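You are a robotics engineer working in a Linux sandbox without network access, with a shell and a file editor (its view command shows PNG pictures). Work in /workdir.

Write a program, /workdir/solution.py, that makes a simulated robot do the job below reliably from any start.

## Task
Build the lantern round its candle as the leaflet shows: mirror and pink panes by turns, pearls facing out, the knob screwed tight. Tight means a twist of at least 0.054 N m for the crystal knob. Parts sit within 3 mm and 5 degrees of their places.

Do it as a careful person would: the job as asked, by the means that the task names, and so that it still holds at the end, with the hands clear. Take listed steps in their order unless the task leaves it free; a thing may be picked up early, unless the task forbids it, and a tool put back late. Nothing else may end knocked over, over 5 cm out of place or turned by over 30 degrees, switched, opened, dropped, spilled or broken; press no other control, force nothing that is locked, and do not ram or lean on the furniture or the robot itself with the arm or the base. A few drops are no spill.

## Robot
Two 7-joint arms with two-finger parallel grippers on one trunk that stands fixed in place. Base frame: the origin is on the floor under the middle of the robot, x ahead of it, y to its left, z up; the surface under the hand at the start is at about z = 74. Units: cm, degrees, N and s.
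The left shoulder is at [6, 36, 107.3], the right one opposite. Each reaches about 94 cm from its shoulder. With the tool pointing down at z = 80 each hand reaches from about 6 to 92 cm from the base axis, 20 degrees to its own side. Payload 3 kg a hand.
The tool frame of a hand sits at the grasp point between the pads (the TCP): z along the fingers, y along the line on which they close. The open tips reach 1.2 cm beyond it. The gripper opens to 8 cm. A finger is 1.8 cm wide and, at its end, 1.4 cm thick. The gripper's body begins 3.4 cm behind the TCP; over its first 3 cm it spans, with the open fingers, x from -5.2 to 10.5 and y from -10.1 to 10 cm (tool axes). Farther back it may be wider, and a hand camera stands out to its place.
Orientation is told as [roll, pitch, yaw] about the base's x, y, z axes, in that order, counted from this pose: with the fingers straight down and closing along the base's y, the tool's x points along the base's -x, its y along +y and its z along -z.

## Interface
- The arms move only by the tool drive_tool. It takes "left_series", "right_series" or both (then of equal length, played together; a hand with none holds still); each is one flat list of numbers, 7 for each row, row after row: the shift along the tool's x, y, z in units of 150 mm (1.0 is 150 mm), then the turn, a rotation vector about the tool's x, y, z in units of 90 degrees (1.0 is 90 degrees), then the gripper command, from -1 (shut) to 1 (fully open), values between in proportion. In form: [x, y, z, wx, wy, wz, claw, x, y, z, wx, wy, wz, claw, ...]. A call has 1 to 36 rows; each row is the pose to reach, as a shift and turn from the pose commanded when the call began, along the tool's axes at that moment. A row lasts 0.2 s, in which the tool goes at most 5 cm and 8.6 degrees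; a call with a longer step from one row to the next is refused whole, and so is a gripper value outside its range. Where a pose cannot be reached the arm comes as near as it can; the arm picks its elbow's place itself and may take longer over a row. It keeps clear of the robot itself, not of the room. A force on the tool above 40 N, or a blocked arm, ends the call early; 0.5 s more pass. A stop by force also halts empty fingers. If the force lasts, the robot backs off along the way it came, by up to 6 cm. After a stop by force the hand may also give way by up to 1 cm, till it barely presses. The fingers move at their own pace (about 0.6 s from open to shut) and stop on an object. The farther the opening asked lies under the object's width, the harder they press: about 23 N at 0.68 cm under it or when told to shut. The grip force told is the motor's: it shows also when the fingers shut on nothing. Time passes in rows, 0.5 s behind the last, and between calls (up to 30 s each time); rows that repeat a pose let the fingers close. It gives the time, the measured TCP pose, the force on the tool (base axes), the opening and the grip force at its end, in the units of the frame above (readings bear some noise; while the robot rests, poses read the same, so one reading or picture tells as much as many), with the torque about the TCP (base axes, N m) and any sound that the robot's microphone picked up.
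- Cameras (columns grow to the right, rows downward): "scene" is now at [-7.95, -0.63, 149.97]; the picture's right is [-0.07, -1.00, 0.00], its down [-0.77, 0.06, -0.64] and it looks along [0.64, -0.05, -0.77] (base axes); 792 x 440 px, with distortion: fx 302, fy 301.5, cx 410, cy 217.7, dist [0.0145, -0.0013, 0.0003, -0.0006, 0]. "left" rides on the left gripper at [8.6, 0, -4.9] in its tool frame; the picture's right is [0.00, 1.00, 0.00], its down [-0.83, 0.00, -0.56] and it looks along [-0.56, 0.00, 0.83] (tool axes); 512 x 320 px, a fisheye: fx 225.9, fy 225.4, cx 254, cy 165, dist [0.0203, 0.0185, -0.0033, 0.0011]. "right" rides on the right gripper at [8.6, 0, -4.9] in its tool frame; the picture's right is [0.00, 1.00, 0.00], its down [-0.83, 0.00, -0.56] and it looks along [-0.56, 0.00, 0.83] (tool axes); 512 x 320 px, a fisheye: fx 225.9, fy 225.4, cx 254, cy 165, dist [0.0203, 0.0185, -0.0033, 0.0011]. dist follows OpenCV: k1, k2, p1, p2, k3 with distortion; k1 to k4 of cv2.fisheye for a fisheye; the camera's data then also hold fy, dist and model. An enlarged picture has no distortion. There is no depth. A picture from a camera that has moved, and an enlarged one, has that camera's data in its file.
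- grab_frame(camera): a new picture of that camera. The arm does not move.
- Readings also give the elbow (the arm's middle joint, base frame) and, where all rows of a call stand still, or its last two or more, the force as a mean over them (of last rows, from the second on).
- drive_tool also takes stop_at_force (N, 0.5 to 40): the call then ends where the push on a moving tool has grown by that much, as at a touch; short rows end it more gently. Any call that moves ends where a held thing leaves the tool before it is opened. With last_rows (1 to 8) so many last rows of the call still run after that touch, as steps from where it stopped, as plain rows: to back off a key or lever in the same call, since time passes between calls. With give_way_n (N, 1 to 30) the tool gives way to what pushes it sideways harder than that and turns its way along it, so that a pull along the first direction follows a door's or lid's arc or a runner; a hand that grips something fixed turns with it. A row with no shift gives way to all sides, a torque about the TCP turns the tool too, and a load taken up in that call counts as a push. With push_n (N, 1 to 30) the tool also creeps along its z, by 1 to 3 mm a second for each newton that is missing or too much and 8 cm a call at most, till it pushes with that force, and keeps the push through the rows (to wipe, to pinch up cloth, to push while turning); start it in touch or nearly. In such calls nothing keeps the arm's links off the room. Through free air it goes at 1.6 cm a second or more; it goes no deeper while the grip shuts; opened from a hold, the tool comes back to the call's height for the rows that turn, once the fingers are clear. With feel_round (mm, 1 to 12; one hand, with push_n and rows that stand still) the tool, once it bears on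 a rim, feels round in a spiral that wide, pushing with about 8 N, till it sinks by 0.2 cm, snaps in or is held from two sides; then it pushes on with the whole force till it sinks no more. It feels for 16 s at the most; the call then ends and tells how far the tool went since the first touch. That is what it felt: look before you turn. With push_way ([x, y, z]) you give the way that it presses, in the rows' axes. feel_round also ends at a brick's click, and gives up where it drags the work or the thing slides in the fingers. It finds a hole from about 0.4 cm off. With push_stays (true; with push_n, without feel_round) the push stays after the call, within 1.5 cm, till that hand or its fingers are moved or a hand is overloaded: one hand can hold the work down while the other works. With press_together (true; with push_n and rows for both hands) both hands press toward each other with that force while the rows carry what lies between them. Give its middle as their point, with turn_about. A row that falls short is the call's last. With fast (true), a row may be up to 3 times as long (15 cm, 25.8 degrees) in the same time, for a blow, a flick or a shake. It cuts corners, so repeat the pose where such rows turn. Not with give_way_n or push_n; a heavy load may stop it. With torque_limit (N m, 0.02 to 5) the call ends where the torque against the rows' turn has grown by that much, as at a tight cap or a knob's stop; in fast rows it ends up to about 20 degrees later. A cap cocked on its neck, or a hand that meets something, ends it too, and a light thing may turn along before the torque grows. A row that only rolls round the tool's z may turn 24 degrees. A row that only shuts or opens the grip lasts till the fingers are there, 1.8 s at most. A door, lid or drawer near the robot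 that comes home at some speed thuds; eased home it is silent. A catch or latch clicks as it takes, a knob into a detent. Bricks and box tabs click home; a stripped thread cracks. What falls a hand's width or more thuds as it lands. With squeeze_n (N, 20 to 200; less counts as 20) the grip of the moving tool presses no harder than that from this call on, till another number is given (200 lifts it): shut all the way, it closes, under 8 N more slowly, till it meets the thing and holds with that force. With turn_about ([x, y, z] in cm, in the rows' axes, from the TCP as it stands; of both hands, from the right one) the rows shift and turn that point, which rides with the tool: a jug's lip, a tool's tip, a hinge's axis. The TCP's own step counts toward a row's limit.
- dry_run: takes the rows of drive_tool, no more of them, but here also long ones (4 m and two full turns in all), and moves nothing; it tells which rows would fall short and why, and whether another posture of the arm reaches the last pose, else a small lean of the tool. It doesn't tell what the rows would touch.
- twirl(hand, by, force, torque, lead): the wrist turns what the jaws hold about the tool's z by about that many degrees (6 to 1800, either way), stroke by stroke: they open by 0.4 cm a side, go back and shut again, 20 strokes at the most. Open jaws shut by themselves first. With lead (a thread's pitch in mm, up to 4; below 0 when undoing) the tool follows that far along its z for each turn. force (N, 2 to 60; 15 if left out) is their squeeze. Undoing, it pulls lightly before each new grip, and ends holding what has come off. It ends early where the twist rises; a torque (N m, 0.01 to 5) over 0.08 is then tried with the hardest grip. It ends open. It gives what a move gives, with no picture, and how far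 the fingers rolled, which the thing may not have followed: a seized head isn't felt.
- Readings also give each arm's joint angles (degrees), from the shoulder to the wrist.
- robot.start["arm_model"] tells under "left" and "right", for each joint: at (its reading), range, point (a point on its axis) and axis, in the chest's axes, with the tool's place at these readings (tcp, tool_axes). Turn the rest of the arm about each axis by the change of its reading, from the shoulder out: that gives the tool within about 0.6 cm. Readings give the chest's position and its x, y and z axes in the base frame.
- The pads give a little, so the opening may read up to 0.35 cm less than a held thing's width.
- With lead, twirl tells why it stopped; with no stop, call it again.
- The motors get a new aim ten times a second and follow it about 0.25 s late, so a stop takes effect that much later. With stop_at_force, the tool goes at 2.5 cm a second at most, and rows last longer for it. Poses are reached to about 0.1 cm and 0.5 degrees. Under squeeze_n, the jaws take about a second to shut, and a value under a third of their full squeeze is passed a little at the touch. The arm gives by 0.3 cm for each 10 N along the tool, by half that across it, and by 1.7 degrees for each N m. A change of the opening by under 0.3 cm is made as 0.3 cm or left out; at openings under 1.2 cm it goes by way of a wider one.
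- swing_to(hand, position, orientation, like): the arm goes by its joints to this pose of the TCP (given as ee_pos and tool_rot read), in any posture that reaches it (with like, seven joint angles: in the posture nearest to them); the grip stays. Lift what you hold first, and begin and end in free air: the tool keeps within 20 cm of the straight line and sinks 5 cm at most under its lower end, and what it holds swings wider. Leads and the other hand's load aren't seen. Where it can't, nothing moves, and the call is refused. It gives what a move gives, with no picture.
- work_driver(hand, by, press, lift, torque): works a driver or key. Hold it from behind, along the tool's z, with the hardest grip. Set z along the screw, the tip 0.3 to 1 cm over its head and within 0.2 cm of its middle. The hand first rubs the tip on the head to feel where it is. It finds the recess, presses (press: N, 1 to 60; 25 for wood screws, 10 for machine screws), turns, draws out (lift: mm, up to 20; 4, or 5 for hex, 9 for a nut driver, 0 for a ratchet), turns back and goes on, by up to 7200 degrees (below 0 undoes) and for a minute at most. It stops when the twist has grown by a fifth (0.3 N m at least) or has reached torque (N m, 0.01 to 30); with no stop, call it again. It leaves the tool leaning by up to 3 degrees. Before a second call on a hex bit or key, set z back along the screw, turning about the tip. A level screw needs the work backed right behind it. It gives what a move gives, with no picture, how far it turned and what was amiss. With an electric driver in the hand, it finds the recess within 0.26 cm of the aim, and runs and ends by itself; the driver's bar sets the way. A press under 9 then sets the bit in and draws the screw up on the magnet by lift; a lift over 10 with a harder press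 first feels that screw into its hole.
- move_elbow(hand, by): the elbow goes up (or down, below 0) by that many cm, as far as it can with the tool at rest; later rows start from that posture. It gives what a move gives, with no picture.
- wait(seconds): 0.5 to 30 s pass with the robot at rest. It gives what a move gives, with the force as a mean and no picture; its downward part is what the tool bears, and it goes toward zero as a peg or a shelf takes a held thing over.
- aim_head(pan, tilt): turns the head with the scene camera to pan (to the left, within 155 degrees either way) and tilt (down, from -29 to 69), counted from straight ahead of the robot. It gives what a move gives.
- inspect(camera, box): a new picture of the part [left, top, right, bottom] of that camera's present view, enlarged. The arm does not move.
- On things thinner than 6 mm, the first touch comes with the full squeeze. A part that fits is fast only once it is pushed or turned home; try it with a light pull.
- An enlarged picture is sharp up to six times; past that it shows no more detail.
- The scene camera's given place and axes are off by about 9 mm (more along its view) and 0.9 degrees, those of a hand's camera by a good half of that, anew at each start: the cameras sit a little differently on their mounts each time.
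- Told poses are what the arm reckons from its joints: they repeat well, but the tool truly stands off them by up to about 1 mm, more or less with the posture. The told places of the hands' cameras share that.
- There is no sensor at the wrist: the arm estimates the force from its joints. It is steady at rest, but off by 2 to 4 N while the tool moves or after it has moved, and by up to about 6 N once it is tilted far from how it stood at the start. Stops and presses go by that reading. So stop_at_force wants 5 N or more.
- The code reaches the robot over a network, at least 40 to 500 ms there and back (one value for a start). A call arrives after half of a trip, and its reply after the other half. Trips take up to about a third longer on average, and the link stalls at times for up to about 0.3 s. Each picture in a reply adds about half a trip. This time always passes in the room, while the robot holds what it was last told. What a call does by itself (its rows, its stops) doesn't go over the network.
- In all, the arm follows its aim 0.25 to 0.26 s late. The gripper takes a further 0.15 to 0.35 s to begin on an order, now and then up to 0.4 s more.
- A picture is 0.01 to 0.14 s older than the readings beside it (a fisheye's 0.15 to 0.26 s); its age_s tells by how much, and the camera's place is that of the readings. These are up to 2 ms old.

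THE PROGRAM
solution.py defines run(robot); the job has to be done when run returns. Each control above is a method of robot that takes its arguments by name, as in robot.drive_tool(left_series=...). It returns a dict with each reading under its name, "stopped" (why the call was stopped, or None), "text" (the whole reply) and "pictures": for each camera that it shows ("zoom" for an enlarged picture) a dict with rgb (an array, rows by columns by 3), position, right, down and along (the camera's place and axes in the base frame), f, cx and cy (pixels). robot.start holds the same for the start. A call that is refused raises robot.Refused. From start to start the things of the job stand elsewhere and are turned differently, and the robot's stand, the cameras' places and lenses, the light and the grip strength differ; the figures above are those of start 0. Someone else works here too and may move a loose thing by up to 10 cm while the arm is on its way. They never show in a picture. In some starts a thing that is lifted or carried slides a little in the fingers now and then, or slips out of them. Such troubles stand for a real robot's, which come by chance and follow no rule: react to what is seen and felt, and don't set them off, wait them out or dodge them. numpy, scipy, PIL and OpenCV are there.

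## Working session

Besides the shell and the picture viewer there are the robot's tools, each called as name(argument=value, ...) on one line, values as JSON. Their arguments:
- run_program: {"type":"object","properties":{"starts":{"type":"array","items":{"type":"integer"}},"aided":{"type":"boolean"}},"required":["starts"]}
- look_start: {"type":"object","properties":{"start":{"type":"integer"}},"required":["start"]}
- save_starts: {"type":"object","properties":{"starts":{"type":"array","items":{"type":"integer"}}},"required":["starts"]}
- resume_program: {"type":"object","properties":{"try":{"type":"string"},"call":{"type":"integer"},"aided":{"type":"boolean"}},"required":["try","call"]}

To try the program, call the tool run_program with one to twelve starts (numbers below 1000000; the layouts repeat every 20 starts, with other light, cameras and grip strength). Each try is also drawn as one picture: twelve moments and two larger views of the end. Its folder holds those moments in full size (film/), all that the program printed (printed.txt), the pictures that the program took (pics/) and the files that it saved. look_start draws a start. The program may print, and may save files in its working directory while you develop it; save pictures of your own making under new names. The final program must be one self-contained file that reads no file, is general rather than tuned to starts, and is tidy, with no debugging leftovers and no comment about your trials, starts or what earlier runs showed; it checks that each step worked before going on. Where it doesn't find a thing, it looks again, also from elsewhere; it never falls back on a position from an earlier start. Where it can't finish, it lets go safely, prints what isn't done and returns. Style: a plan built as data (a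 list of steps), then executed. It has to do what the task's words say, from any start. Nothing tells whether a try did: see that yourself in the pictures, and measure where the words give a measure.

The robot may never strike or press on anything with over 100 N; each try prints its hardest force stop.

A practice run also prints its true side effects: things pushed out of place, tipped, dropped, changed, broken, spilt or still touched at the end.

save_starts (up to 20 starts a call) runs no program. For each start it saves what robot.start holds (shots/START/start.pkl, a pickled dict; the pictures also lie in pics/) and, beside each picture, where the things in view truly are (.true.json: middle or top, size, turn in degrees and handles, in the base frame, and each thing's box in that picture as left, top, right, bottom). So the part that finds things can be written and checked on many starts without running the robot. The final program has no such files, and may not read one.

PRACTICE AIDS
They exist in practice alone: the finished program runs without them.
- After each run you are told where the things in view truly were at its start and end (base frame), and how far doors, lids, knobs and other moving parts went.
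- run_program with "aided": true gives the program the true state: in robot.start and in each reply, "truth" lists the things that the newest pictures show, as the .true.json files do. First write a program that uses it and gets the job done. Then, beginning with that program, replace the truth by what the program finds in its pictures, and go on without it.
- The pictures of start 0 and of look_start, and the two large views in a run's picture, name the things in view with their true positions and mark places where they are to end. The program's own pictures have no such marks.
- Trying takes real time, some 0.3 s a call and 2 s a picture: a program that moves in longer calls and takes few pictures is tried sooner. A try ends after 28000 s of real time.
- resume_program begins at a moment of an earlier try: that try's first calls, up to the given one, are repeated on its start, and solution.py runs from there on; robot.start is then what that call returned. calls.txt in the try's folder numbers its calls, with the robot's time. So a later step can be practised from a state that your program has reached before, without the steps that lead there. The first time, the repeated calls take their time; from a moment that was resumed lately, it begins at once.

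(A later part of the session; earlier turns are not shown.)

```bash
cd /workdir; cat src/5_job.py
```

```text
# ------------------------------------------------------------------ the job

CRUISE = 24.0           # height over the table at which the fingers cross it
SIGHT = 35.0            # from a hand's camera to what it looks for
AROUND = 13.0           # how far round a place one look searches
KNOB_SEAT = shift(z=BOSS_TOP + KNOB_FOOT)       # on the roof, screwed down
THREAD, THREAD_PITCH = 0.6, 0.1                 # how far the knob screws down, in all and in one turn
TIGHT = 0.054           # N m
# Wrist turns (from the middle of its range, toward straight ahead) and pitches for measuring a camera.
CAMERA_POSES = [(90, -20), (45, 0), (0, -20), (0, 18), (-80, 10)]
# The share of its edges that has to show before a thing counts as found, and as still where it was.
ENOUGH = {"frame": 0.55, "stand": 0.62, "candle": 0.62, "roof": 0.58, "knob": 0.62, "mirror pane": 0.55,
          "pink pane": 0.5}
STILL_THERE = 0.52


@dataclass(frozen=True)
class Handling:
    """How one kind of part is taken and put in."""
    grips: list         # tool poses in the part's own frame
    period: int         # it looks the same after a turn by this much
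    width: float        # between the pads
    gap: float          # the opening with which the fingers come down round it
    sway: tuple         # how far it may hang off its grip, along and about its own axes
    slide: float        # how far it can slide down and still be held
    hover: float        # height over its seat at which it is measured
    seated: float       # it is safe to let go when it stops no higher than this over its seat
    play: tuple         # how far it can be off its seat once it is in


PANE = Handling([tool_at((0, 0, 3.65), yaw, pitch) for yaw, pitch in product((0, 180), (0, 14, -14))],
                period=360, width=0.3, gap=2.5, sway=(0.3, 0.1, 0.3, 1, 5, 1), slide=2.8, hover=13.5, seated=2.2,
                play=(0.1, 0.03, 0.8, 0, 0, 0))
HANDLING = {
    "candle": Handling([tool_at((0, 0, 6.05), 0)], period=15, width=4.45, gap=6.5, sway=(0.3, 0.15, 0.3, 1, 3, 0),
                       slide=2.2, hover=13.0, seated=0.25, play=(0.3, 0.3, 0.8, 2, 2, 0)),
    "mirror pane": PANE, "pink pane": PANE,
    "roof": Handling([tool_at((0, 0, 3.55), 0)], period=60, width=2.8, gap=5.0, sway=(0.4, 0.15, 0.3, 2, 6, 2),
                     slide=1.2, hover=9.0, seated=0.6, play=(0.3, 0.3, 0.8, 2, 2, 0)),
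    "knob": Handling([tool_at((0, 0, 0.1), 0)], period=15, width=2.7, gap=4.6, sway=(0.3, 0.15, 0.3, 4, 4, 0),
                     slide=0.8, hover=2.2, seated=0.2, play=(0.3, 0.3, 0.8, 0, 0, 0)),
}
# A lying knob is gripped high to be moved, and aslant to be stood up; both in a level frame at its ball.
HIGH_GRIPS = [tool_at((0, 0, 0.75), yaw) for yaw in (0, 180)]
SLANT_GRIP = tool_at((0, 0, 0), 180, -22) @ shift(z=-0.45)
STOOD_LEAN = 6.0        # the knob is let go leaning this much, so that the palm stays off the table


class Job:
    def __init__(self, robot):
        self.link = Link(robot)
        self.hands = [Hand(self.link, side) for side in ("left", "right")]
        self.level = TABLE
        self.things = {}        # kind -> the part on the table, as a hand's camera last saw it
        self.leads = {}         # kind -> the place to look first for a part that is not among them
        self.clearing = None    # the place that the candle has left free
        self.fitter = None      # the hand that has lowered a part which is not yet known to sit
        self.setbacks = 0       # how often the present step has failed

    # ---- keeping track

    @property
    def frame(self):
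        return self.things["frame"]

    @property
    def cruise(self):
        return self.level + CRUISE

    @property
    def variation(self):
        """A turn of the usual viewpoints, so that each new try looks from elsewhere."""
        return (0, 14, -14)[self.setbacks % 3]

    def other(self, hand):
        return self.hands[hand is self.hands[0]]

    def loaded(self):
        return next((hand for hand in self.hands if hand.load), None)

    def hand_for(self, place):
        """The hand on that side of the lantern."""
        return self.hands[int(place[1] < (self.frame.place[1] if "frame" in self.things else 0))]

    def others(self, kind):
        return [part for part in self.things.values() if part.kind != kind]

    def forget(self, kind):
        if kind in self.things:
            self.leads[kind] = self.things.pop(kind).place

    def effort(self, hand, tool, near):
        """What speaks against a tool pose: the arm stretched, the wrist far turned, the hand near some parts."""
        strain = hand.strain(tool)
        stretch = max(hand.stretch(tool), hand.stretch(lifted(tool, self.cruise)))
        allowed = WRIST_RANGE - 6 + min(10, -stretch / 2)       # a bent arm can help by swinging its elbow
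        room = min(part.room(carry(tool, HAND_HULL)) for part in near)
        return (100 * max(0, stretch + 3) ** 2 + strain ** 2 / 100 + 30 * max(0, strain - allowed) ** 2
                + 6 * max(0, 8 - room) ** 2 + 5000 * (room < 0.2 or stretch > -0.3))

    # ---- looking

    def park(self, hand):
        if not hand.load:
            hand.gap = FULL_OPENING
        hand.travel(tool_at((42, hand.sign * 50, self.level + 34), 0), self.cruise, leeway=5)

    def make_room(self, hand, place, within=34):
        if span(place_of(self.other(hand).tool), place) < within:
            self.park(self.other(hand))

    def look(self, hand, points):
        return hand.look(points, [solid for each in self.hands for solid in each.solids()])

    def look_from(self, hand, part, turned, pitch=0.0, distance=SIGHT, margin=2.0):
        """A picture of a part from above, with the wrist turned so far from the middle of its range."""
        target = part.hull().mean(0)
        self.make_room(hand, target)
        yaw = hand.easy_yaw(target) + hand.sign * turned
        hand.gap = FULL_OPENING
        hand.travel(hand.viewpoint(target, distance, yaw, pitch), self.cruise - 1, rest=1, leeway=5)
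        return self.look(hand, part.hull(margin))

    def sightings(self, kinds):
        """For each kind, the places where the head's camera sees its like, the best first."""
        for hand in self.hands:
            self.park(hand)
        self.link.call("aim_head", pan=-3, tilt=50)
        picture = self.link.call("grab_frame", camera="scene")["pictures"]["scene"]
        camera, found = Camera("scene", picture), {kind: [] for kind in kinds}
        for y in np.linspace(*WORK_Y, 7)[1::2]:
            tile = list(product(WORK_X, (y - 32, y + 32), (self.level, self.level + 12)))
            reply = self.link.call("inspect", camera="scene", box=camera.box(camera_pose(picture), tile))
            view, middle = View(reply["pictures"]["zoom"], camera), np.array([np.mean(WORK_X), y, self.level])
            for kind in kinds:
                found[kind] += scan(view, kind, middle, (30, 21), solids_of(self.others(kind)))
        return {kind: [place_of(pose) for pose in likeliest(found[kind])] for kind in kinds}

    def places_to_look(self, kind):
        """Where a thing was last seen, then where the head sees its like, then all over the table."""
        yield self.things[kind].place if kind in self.things else self.leads[kind]
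        yield from self.sightings([kind])[kind]
        yield from product((38, 62), range(-44, 45, 22))

    def examine(self, hand, kind, place):
        """Look round a place; returns the thing if closer pictures bear it out."""
        screens, middle = solids_of(self.others(kind)), np.array([*place[:2], self.level])
        wide = self.look_from(hand, Part(kind, shift(*middle) @ SHAPES[kind].rests[0]), 70, margin=AROUND)
        for pose in likeliest(scan(wide, kind, middle, AROUND, screens), 2):
            guess = Part(kind, pose)
            if all(span(guess.place, part.place) > 0.7 * part.shape.radius for part in self.others(kind)):
                turns = [70] if hand.camera.doubt else [70, -20]
                views = [self.look_from(hand, guess, turned + self.variation) for turned in turns]
                part = identify(views, kind, (*guess.place[:2], self.level), screens)
                if part.share >= ENOUGH[kind]:
                    return part
        return None

    def find(self, kind, hand=None):
        for place in self.places_to_look(kind):
            free = self.other(self.loaded()) if self.loaded() else self.hand_for(place)
            part = self.examine(hand or free, kind, place)
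            if part:
                self.things[kind] = part
                return part
        raise Trouble(f"the {kind} is nowhere to be seen")

    def number_sides(self, yaw, riders=()):
        """Turn the frame's own axes by whole sides, till x points as near to a heading as can be."""
        sides = round(wrap(yaw - heading(self.frame.pose[:, 0])) / 60)
        self.things["frame"] = replace(self.frame, pose=self.frame.pose @ turn(z=60 * sides), riders=riders)

    def watch(self, hand, seat):
        """Put a hand beside the lantern, where its camera sees the face of a part on that seat."""
        face = (self.frame.pose @ seat)[:3, 1] * (span(place_of(seat), 0) > 1)
        yaw = max(-hand.sign * np.arange(45, 106, 15),
                  key=lambda yaw: abs(face @ toward(yaw)) - 0.005 * abs(abs(yaw) - 75))
        pose = hand.viewpoint(self.frame.place + 12 * Z, 41, yaw + self.variation, -26, 34)
        if apart(pose, hand.tool)[0] > 1.5:
            hand.gap = FULL_OPENING
            hand.travel(pose, self.cruise, rest=1, leeway=5)

    def measure(self, hand, base, part):
        """Fit a part and what it goes on to pictures from both hands."""
        under = base.hull(1) if base.kind == "frame" else carry(base.pose, drum(6, 0, 5))
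        lower = np.minimum(part.hull(0.5), (np.inf, np.inf, hand.tool[2, 3] - 1))
        views = [self.look(hand, under), self.look(hand, lower), self.look(self.other(hand), np.r_[under, part.hull(1)])]
        if hand.load:
            part = replace(part, pose=hand.tool @ hand.load.pose)
        elif part.kind == "roof":       # once it is on, it hides most of the frame
            return base, home_in(views[:-1], part)
        return fit_pair(views, base.loosened(0.8, (0.1, 0 if base.kind == "frame" else 2, 5)), part)

    # ---- taking and putting

    def choose(self, parts, grips, goals):
        """The easiest hand, part and grip for taking one of some parts to one of some poses.

        The part comes back turned, by its symmetry, to suit the grip.
        """
        about = [replace(part, riders=()) for thing in self.things.values() for part in (thing, *thing.cargo())]

        def cost(hand, part, grip):
            near = [other for other in about if apart(other.pose, part.pose)[0] > 1]
            ends = self.effort(hand, part.pose @ grip, near) + min(self.effort(hand, goal @ grip, near) for goal in goals)
            lean, crossed = 180 - tilt_of(part.pose @ grip), hand is not self.hand_for(part.place)
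            return ends + 15 * lean + 400 * crossed - 5 * span(part.place, self.other(hand).shoulder)

        turned = [replace(part, pose=part.pose @ turn(z=yaw)) for part in parts
                  for yaw in range(0, 360, HANDLING[part.kind].period if tilt_of(part.pose) < 45 else 360)]
        return min(product(self.hands, turned, grips), key=lambda option: cost(*option))

    def take(self, parts, goals, grips=None, guide=None):
        """Grip one of some like parts and lift it; returns the hand.

        The guide is the thing on the table by which the last correction is made: the part or its stand.
        """
        way = HANDLING[parts[0].kind]
        hand, part, grip = self.choose(parts, grips or way.grips, goals)
        guide = guide or part
        tool = between(guide.pose, part.pose @ grip)
        self.make_room(hand, part.place)
        hand.travel(lifted(part.pose @ grip, self.cruise), self.cruise, leeway=2)
        hand.gap = way.gap
        self.forget(guide.kind)
        for _ in range(3):
            hand.move(shift(z=4.5) @ guide.pose @ tool, rest=1)
            slack = (0, guide.shape.slack[1] / 4, guide.shape.slack[2])
            seen = home_in([self.look(hand, guide.hull(2))], guide.loosened(1.5, slack),
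                           solids_of(self.others(guide.kind)))
            if seen.share < STILL_THERE:
                raise Trouble(f"the {guide.kind} is no longer where it was")
            moved, guide = apart(guide.pose @ tool, seen.pose @ tool)[0], seen
            if moved < 0.4:
                break
        hand.move(shift(z=3.5) @ guide.pose @ tool, pace=1)
        if hand.feel(guide.pose @ tool, 0.3) > 0.5:
            raise Trouble(f"the fingers met something over the {part.kind}")
        hand.fingers(0)
        hand.source = hand.tool
        hand.load = Part(part.kind, between(hand.source, guide.pose @ tool @ np.linalg.inv(grip)))
        self.check_grip(hand)
        firm = hand.opening
        hand.move(shift(z=3) @ hand.aim, pace=1.5)
        self.check_grip(hand)
        if guide.riders and hand.opening < firm - 0.015:    # the pads sink in further where little is between them
            hand.feel(hand.source, 0.3)
            self.release(hand)
            raise Trouble(f"the {part.kind} slid in the fingers and is back in its slot")
        if guide.riders:
            left = [rider for rider in guide.riders if span(place_of(rider.pose), place_of(tool)) > 3]
            self.things[guide.kind] = replace(guide, riders=tuple(left))
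        return hand

    @staticmethod
    def check_grip(hand):
        width = HANDLING[hand.load.kind].width
        if not max(0.1, width - 0.35) < hand.opening < width + 0.3:
            kind, hand.load = hand.load.kind, None
            raise Trouble(f"the {kind} is not held as it should be")

    @staticmethod
    def release(hand):
        """Open a little and draw the fingers off."""
        hand.fingers(hand.opening + 1.3)
        hand.load = None
        hand.move(hand.aim @ shift(z=-3.5), pace=1.5)

    def put_down(self, hand, tool):
        """Set the load down on the table with the tool at about this pose."""
        clear = min(span(place_of(pose), self.frame.place) for pose in (hand.tool, tool)) > 21
        low = clear and hand.load.kind == "knob"
        hand.travel(shift(z=3) @ tool, tool[2, 3] + 5 if low else self.cruise)
        hand.feel(shift(z=-0.3) @ tool, 0.5, pace=0.3)
        self.release(hand)

    def base_for(self, kind):
        return next(part for part in self.frame.cargo() if part.kind == "roof") if kind == "knob" else self.frame

    def measure_load(self, hand, base):
        way, load = HANDLING[hand.load.kind], hand.load
        hand.load = replace(load, pose=load.pose @ shift(z=-way.slide / 2))
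        doubt = np.add(way.sway, (0, 0, way.slide / 2, 0, 0, 0))
        try:
            base, held = self.measure(hand, base, replace(hand.load.carried(hand.tool), doubt=doubt))
        finally:
            hand.load = load
        if base.kind == "frame":
            self.things["frame"] = base
        if base.share < STILL_THERE:
            raise Trouble(f"the {base.kind} is no longer where it was")
        if held.share < ENOUGH[held.kind]:
            raise Trouble(f"the {held.kind} does not hang in the fingers as it should")
        return base, held

    def insert(self, hand, seats):
        """Measure the load over one of its seats, lower it there and let go."""
        kind, way, gripped = hand.load.kind, HANDLING[hand.load.kind], np.linalg.inv(hand.load.pose)
        base = self.base_for(kind)
        deepest = min((self.frame.pose @ seat @ gripped for seat in seats), key=hand.strain)
        seat = between(base.pose, deepest @ hand.load.pose)
        self.make_room(hand, base.place, within=21)
        hand.travel(shift(z=way.hover) @ deepest, self.cruise, rest=1)
        self.check_grip(hand)
        self.watch(self.other(hand), seats[0])
        for _ in range(4):
            self.check_grip(hand)
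            base, held = self.measure_load(hand, base)
            goal = base.pose @ seat @ between(held.pose, hand.tool)
            over = lifted(goal, hand.tool[2, 3])
            off, lean = apart(over, hand.tool)
            hand.move(over, pace=1, rest=1)
            if off < 0.35 and lean < 2:
                break
        else:
            raise Trouble(f"the {kind} does not keep still over its place")
        self.fitter = hand
        beyond = max(0, goal[2, 3] - deepest[2, 3]) + 0.4
        high = hand.feel(shift(z=-beyond) @ goal, beyond + 0.2, pace=0.3 if kind == "knob" else 0.5) - beyond
        self.check_grip(hand)
        if high > way.seated:
            raise Trouble(f"the {kind} stuck {high:.1f} cm over its place")
        self.release(hand)

    def sits(self, kind, seat):
        """Whether the cameras show a part on its seat."""
        hand, pose = self.fitter, self.frame.pose @ seat
        hand.move(lifted(hand.aim, max(pose[2, 3] + SHAPES[kind].high + 7, self.cruise - 2)), rest=1)
        self.watch(self.other(hand), seat)
        base = self.base_for(kind)
        seen, part = self.measure(hand, base, Part(kind, pose, HANDLING[kind].play))
        off, lean = apart(between(seen.pose, part.pose), between(base.pose, pose))
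        return part.share >= ENOUGH[kind] and off < 0.3 and lean < 5

    def build_in(self, kind, seats, fetch):
        """Fetch a part, put it on one of its seats (in the frame's own frame) and see that it sits."""
        last = self.frame
        if last.share < STILL_THERE:
            self.find("frame")
            self.number_sides(heading(last.pose[:, 0]), last.riders)
        if self.loaded() or not (self.fitter and self.sits(kind, seats[0])):
            self.fitter = None
            self.insert(self.loaded() or fetch([self.frame.pose @ seat for seat in seats]), seats)
            if not self.sits(kind, seats[0]):
                raise Trouble(f"the {kind} does not show in its place")
        self.things["frame"] = replace(self.frame, riders=(*self.frame.riders, Part(kind, seats[0])))
        self.fitter = None

    # ---- the steps

    def survey(self):
        for kind, places in self.sightings(("frame", "stand", "candle", "roof")).items():
            self.leads[kind] = places[0]

    def calibrate(self, side):
        hand = next(hand for hand in self.hands if hand.side == side)
        frame, views, frames = self.find("frame", hand), [], []
        for turned, pitch in CAMERA_POSES:
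            view = self.look_from(hand, frame, turned + self.variation, pitch, distance=29, margin=3)
            seen = home_in([view], frame.loosened(0.5, (0.5, 2, 3)))
            if seen.share >= ENOUGH["frame"]:
                views, frames = views + [view], frames + [seen]
        if len(views) < 4:
            raise Trouble("too few pictures show the frame")
        level_doubt = 0.3 if self.other(hand).camera.doubt else 0.02
        error, pose, discord = measure_camera(views, frames, self.level, level_doubt)
        if discord > 4:
            raise Trouble("the pictures of the frame disagree")
        hand.camera.error, hand.camera.doubt, self.level = error, 0, pose[2, 3]
        self.things["frame"] = replace(frame, pose=pose)
        self.number_sides(heading(frame.place - self.hand_for(self.leads["stand"]).shoulder) - 30)

    def fit_candle(self):
        def fetch(goals):
            candle = self.find("candle")
            if self.clearing is None:
                self.clearing = self.leads["knob"] = candle.place
            return self.take([candle], goals)
        self.build_in("candle", [shift(z=FLOOR) @ turn(z=yaw) for yaw in range(0, 360, 60)], fetch)

    def read_stand(self):
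        """Find the stand and tell for each slot what pane is in it, and which way its pearls face."""
        stand = self.find("stand")
        self.forget("stand")
        hand = self.hand_for(stand.place)
        along = wrap(heading(stand.pose[:, 0]) - hand.easy_yaw(stand.place), 180) * hand.sign
        turns = np.clip(along + np.array([75, 0, -75]) + self.variation, -145, 145)
        views = [self.look_from(hand, stand, turned, -8, distance=34) for turned in turns]
        stand = home_in(views, stand.loosened(0.4))
        if stand.share < STILL_THERE:
            raise Trouble("the stand is no longer where it was")
        panes = [read_slot(views, stand, slot) for slot in STAND_SLOTS]
        self.things["stand"] = replace(stand, riders=tuple(pane for pane in panes if pane))

    def fit_pane(self, kind, side):
        def panes():
            return [pane for pane in self.things["stand"].cargo() if pane.kind == kind] if "stand" in self.things else []

        def fetch(goals):
            if not panes():
                self.read_stand()
            if not panes():
                raise Trouble(f"no {kind} is left in the stand")
            return self.take(panes(), goals, guide=self.things["stand"])

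        seat = turn(z=30 + 60 * side) @ shift(GROOVE, 0, FLOOR + PANE_HEIGHT / 2) @ turn(z=90)
        self.build_in(kind, [seat], fetch)

    def fit_roof(self):
        seats = [shift(z=ROOF_LEVEL) @ turn(z=yaw) for yaw in range(0, 360, 60)]
        self.build_in("roof", seats, lambda goals: self.take([self.find("roof")], goals))

    def upright_knob(self):
        """Find the knob; a lying one is laid ready on the clearing and stood up there."""
        hand, lying = self.hand_for(self.clearing), turn(y=KNOB_LEAN)
        standing = turn(y=STOOD_LEAN - KNOB_LEAN) @ SLANT_GRIP

        def stood(yaw):
            return shift(*self.clearing + (KNOB_FOOT + 0.05) * Z) @ turn(z=yaw) @ standing

        ball, near = self.clearing + 1.3 * Z, self.others("knob")
        best = min(range(0, 360, 10), key=lambda yaw: self.effort(hand, stood(yaw), near)
                   + self.effort(hand, shift(*ball) @ turn(z=yaw) @ SLANT_GRIP, near))
        ready = shift(*ball) @ turn(z=best) @ lying
        for _ in range(5):
            knob = self.find("knob")
            if tilt_of(knob.pose) < 45:
                return knob
            off, turned = apart(knob.pose, ready)
            if off < 2 and turned < 30:
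                hand = self.take([knob], [knob.pose], [between(lying, SLANT_GRIP)])
                self.put_down(hand, stood(heading(knob.pose[:, 2])))
            else:
                hand = self.take([knob], [ready], [between(lying, grip) for grip in HIGH_GRIPS])
                self.put_down(hand, ready @ np.linalg.inv(hand.load.pose))
            self.leads["knob"] = self.clearing
        raise Trouble("the knob does not stay upright")

    def fit_knob(self):
        seats = [shift(z=ROOF_LEVEL + THREAD) @ KNOB_SEAT @ turn(z=yaw) for yaw in range(0, 360, 30)]
        self.build_in("knob", seats, lambda goals: self.take([self.upright_knob()], goals))

    def knob_height(self, hand):
        """Measure from above the knob on its stud; returns the roof and how far the knob is from its seat."""
        roof = self.base_for("knob")
        place = carry(roof.pose, place_of(KNOB_SEAT))
        hand.travel(tool_at(place + 4.5 * Z, hand.easy_yaw(place)), self.cruise - 1.5, rest=1)
        self.watch(self.other(hand), KNOB_SEAT)
        halfway = Part("knob", roof.pose @ KNOB_SEAT @ shift(z=THREAD / 2), (0.2, 0.2, 0.7, 0, 0, 0))
        roof, knob = self.measure(hand, roof, halfway)
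        if roof.share < STILL_THERE or knob.share < ENOUGH["knob"]:
            raise Trouble("the knob does not show on its stud")
        return roof, between(roof.pose @ KNOB_SEAT, knob.pose)[2, 3]

    def tighten(self):
        hand = min(self.hands, key=lambda hand: span(place_of(hand.tool), self.frame.place))
        hand.gap, stopped = HANDLING["knob"].gap, False
        for _ in range(8):
            roof, height = self.knob_height(hand)
            tool = placed(hand.aim, carry(roof.pose @ KNOB_SEAT, (0, 0, height + 0.1)))
            if hand.feel(tool, 0.3) > 0.5:
                raise Trouble("the fingers met something over the knob")
            if stopped and height < 0.2 and self.resists(hand):
                return
            reply = self.link.call("twirl", hand=hand.side, by=1200, force=15, torque=1.3 * TIGHT,
                                   lead=10 * THREAD_PITCH)
            hand.aim, stopped = hand.tool, bool(reply["stopped"])
            hand.fingers(HANDLING["knob"].gap)
        raise Trouble("the knob does not come tight")

    @staticmethod
    def resists(hand):
        """Try the knob with a slow turn; whether it stands more than the twist that counts as tight."""
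        hand.fingers(0)
        held = hand.opening > HANDLING["knob"].width - 0.5
        reply = hand.drive([hand.aim @ turn(z=angle) for angle in np.arange(0.5, 12, 0.5)], torque_limit=1.6 * TIGHT)
        hand.fingers(HANDLING["knob"].gap)
        return held and "torque" in (reply["stopped"] or "")

    def clear(self):
        for hand in self.hands:
            self.park(hand)

    # ---- when a step fails

    def recover(self):
        """Get both hands up into free air; one without a sound grip opens first."""
        for hand in self.hands:
            hand.aim = hand.tool
            try:
                if hand.load:
                    self.check_grip(hand)
            except Trouble as trouble:
                print(f"  {trouble}")
            try:
                if not hand.load and hand.gap == 0:
                    hand.fingers(hand.opening + 1.4)
                if hand.aim[2, 3] < self.cruise - 3:
                    hand.move(lifted(hand.aim, self.cruise), pace=2, leeway=5)
            except Trouble as trouble:
                print(f"  {trouble}")

    def give_up(self):
        """Put back what is held and take the hands away."""
        try:
            if self.loaded():
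                self.put_down(self.loaded(), self.loaded().source)
            self.clear()
        except Trouble as trouble:
            print(f"  {trouble}")


@dataclass(frozen=True)
class Step:
    text: str
    action: object
    arguments: tuple = ()
    tries: int = 5


PLAN = [
    Step("look the table over", Job.survey),
    Step("measure how the right camera sits", Job.calibrate, ("right",), 3),
    Step("measure how the left camera sits", Job.calibrate, ("left",), 3),
    Step("stand the candle in the ring", Job.fit_candle),
    # Side 0 is the farthest from the arm by the stand. The far sides come first, while there is a choice of panes.
    *(Step(f"slide a mirror pane into side {side}", Job.fit_pane, ("mirror pane", side)) for side in (1, 5, 3)),
    *(Step(f"slide a pink pane into side {side}", Job.fit_pane, ("pink pane", side)) for side in (0, 2, 4)),
    Step("put the roof on", Job.fit_roof),
    Step("set the knob on the stud", Job.fit_knob),
    Step("screw the knob tight", Job.tighten, (), 3),
    Step("take the hands away", Job.clear),
]


def perform(job, step):
    """Try a step till it has worked; returns whether it has."""
    for job.setbacks in range(step.tries):
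        try:
            step.action(job, *step.arguments)
            return True
        except Trouble as trouble:
            print(f"  {step.text}: {trouble}")
            job.recover()
    return False


def run(robot):
    job = Job(robot)
    for index, step in enumerate(PLAN):
        if not perform(job, step):
            job.give_up()
            print("Not done: " + "; ".join(step.text for step in PLAN[index:]))
            return
        print(f"Done: {step.text}")
```

```bash
cd /workdir; cat build.sh; ls dev; cat dev/trace.py; cat dev/cheat.py; cat dev/x_drop.py
```

```text
#!/bin/bash
# ./build.sh            -> final solution.py ;  ./build.sh dev [extra.py] -> with logging hook
cd /workdir
cat src/*.py > dev/lantern.py
if [ "$1" = dev ]; then cat dev/lantern.py $2 dev/hook.py > solution.py; else cp dev/lantern.py solution.py; fi
python3 -m py_compile solution.py && wc -l solution.py
base.py
cheat.py
drops.pkl
e1.py
e2.py
e3.py
e4.py
e5.py
e6.py
e7.py
e8.py
ed.py
hook.py
lantern.py
m_frame.py
m_frame2.py
m_frame3.py
m_knob.py
m_rest.py
mock.py
mont.py
mount_s1.pkl
plan.py
rect.py
replay.py
seats.py
slips.py
slots.py
strays.py
summary.py
tools.py
trace.py
track.py
vis0.py
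x_drop.py
x_poses.py
x_s1.pkl


# ================= development trace
_TRACE, _DEPTH = [], [0]
def _plain(o):
    if isinstance(o, View): return dict(t='View', n=o.n, error=o.camera.error.copy(), doubt=o.camera.doubt, name=o.camera.name, screens=o.screens)
    if isinstance(o, Part): return dict(t='Part', kind=o.kind, pose=o.pose.copy(), doubt=o.doubt, riders=_plain(o.riders), share=o.share, count=o.count)
    if isinstance(o, Camera): return dict(t='Camera', name=o.name, error=o.error.copy())
    if isinstance(o, (list, tuple)): return type(o)(_plain(x) for x in o)
    return o
_vi = View.__init__
def _view_init(self, *a, **k):
    _vi(self, *a, **k); self.n = PROXY.n
View.__init__ = _view_init
_NAMES = {'frame': 'lantern frame', 'stand': 'pane stand', 'candle': 'pillar candle', 'roof': 'lantern roof', 'knob': 'crystal knob', 'mirror pane': 'mirror pane', 'pink pane': 'pink pane'}
_MID = {'frame': (0, 0, 5), 'stand': (0, 0, 1.3), 'candle': (0, 0, 4.35), 'roof': (0, 0, 1.05), 'knob': (0, 0, -0.49), 'mirror pane': (0, -0.19, 0), 'pink pane': (0, -0.19, 0)}
def _err(p, truth):
    c = [o for o in truth or () if o['name'] == _NAMES[p.kind]]
    if not c: return None
    m = carry(p.pose, _MID[p.kind]); o = min(c, key=lambda o: np.linalg.norm(m - o['centre']))
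    yaw = heading(p.pose[:, 0]) - o['yaw']
    if p.kind == 'knob': yaw = heading(p.pose[:, 2]) - o['yaw'] - 180 if o['tilt'] > 45 else 0
    yaw = 0 if p.kind == 'candle' else wrap(yaw, {'frame': 60, 'roof': 60, 'stand': 180}.get(p.kind, 360))
    return m - o['centre'], yaw, tilt_of(p.pose), o['tilt']
def _say(p):
    if p is None: return 'None'
    s = f'{p.kind} {p.share:.2f}/{p.count}'
    e = _err(p, PROXY.truth)
    return s + (f' err {e[0][0]:.2f} {e[0][1]:.2f} {e[0][2]:.2f} yaw {e[1]:.1f} tilt {e[2]:.1f}/{e[3]}' if e else f' at {p.place}')
def _traced(name):
    f = globals()[name]
    def g(*a, **k):
        if _DEPTH[0]: return f(*a, **k)
        args = _plain(a); _DEPTH[0] += 1; t0 = _time.process_time()
        try: r = f(*a, **k)
        finally: _DEPTH[0] -= 1
        _TRACE.append((name, PROXY.n, args, _plain(r)))
        if name == 'scan': text = a[1] + ' ' + ' '.join(f'{s:.2f}@{p[0, 3]:.0f},{p[1, 3]:.0f}' for s, p in sorted(r, key=lambda i: -i[0])[:3])
        elif name == 'read_slot': text = f'{a[2]} ' + (_say(r.carried(a[1].pose)) if r else 'empty')
        elif name == 'measure_camera': text = f'{six_of(r[0])} {_say(Part("frame", r[1]))} discord {r[2]:.1f}'
        else: text = ' | '.join(_say(p) for p in (r if isinstance(r, list) else [r]))
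        print(f'   [{PROXY.n}] {name} {_time.process_time() - t0:.1f}s: {text}')
        return r
    globals()[name] = g
for _n in ('scan', 'identify', 'home_in', 'fit_pair', 'read_slot', 'measure_camera'): _traced(_n)
_feel = Hand.feel
def _feel2(self, goal, enough, **k):
    n = PROXY.n; r = _feel(self, goal, enough, **k)
    print(f'   [{PROXY.n}] feel {self.side} x{PROXY.n - n} short {r:.2f} (enough {enough:.2f}) at {place_of(self.tool)} t {self.link.readings["time_s"]}'); return r
Hand.feel = _feel2
_read_slot = read_slot
def read_slot(views, stand, slot):
    _read_slot(views, stand, slot)
    at = carry(stand.pose, (*slot, 5.9))
    for o in PROXY.truth:
        if o['name'] in ('mirror pane', 'pink pane') and np.linalg.norm(o['centre'] - at) < 1.5:
            return Part(o['name'], shift(*slot, 5.9) @ turn(z=0 if abs(wrap(o['yaw'] - heading(stand.pose[:, 0]))) < 90 else 180))


# ================= experiment: let panes fall on their usual way and record where they come to rest
def _drop(job, kind, side):
    rng = np.random.default_rng(int(abs(job.frame.place[0]) * 1000) + side)
    if 'stand' not in job.things: job.read_stand()
    seat = turn(z=30 + 60 * side) @ shift(GROOVE, 0, FLOOR + PANE_HEIGHT / 2) @ turn(z=90)
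    before = [o for o in PROXY.truth if o['name'] == kind]
    upright = lambda p: any(o['tilt'] < 5 and np.linalg.norm(o['centre'] - p.place) < 1 for o in before)
    hand = job.take([p for p in job.things['stand'].cargo() if p.kind == kind and upright(p)], [job.frame.pose @ seat], guide=job.things['stand'])
    goal = lifted(job.frame.pose @ seat @ np.linalg.inv(hand.load.pose), job.cruise)
    if rng.random() < 0.55:
        hand.move(lifted(hand.aim, job.cruise), leeway=5); poses = hand.path(goal, 4.0); k = rng.integers(len(poses)); phase = 'cross'
    else:
        poses = hand.path(lifted(hand.aim, job.cruise), 4.0); k = rng.integers(len(poses)); phase = 'rise'
    poses = (poses + poses[-1:] * 3)[:min(k + 4, 20)]; k = min(k, 16)
    kw = hand.series(poses); rows = np.array(kw[hand.side + '_series']).reshape(-1, 7); rows[k:, 6] = -0.72
    hand.link.call('drive_tool', **{hand.side + '_series': [float(x) for x in rows.ravel()]})
    hand.gap = 1.1; hand.load = None; hand.aim = hand.tool; at = place_of(hand.tool)
    hand.move(lifted(hand.aim, job.cruise + 2), leeway=5, rest=4)
    now = [o for o in PROXY.truth if o['name'] == kind]
    o = max(now, key=lambda o: min(np.linalg.norm(np.array(o['centre']) - b['centre']) for b in before))
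    S = job.things['stand']
    print('DROP', phase, k, len(poses), 'from', at, kind, o['centre'], 'yaw', o['yaw'], 'tilt', o['tilt'], 'in stand', carry(np.linalg.inv(S.pose), o['centre']), 'frame dist %.1f' % span(o['centre'], job.frame.place), o)
    guess = Part(kind, shift(*o['centre']) @ turn(x=90))
    views = [job.look_from(hand, guess, t, margin=m) for t, m in ((70, AROUND), (70, 6), (-20, 6))]
    _TRACE.append(('drop', PROXY.n, _plain((views, list(job.things.values()), job.level, at)), o))
PLAN = PLAN[:3] + [PLAN[4], PLAN[7], Step('drop', _drop, ('mirror pane', 3), 1), Step('drop', _drop, ('pink pane', 2), 1), Step('drop', _drop, ('mirror pane', 5), 1), Step('drop', _drop, ('pink pane', 4), 1)]
```

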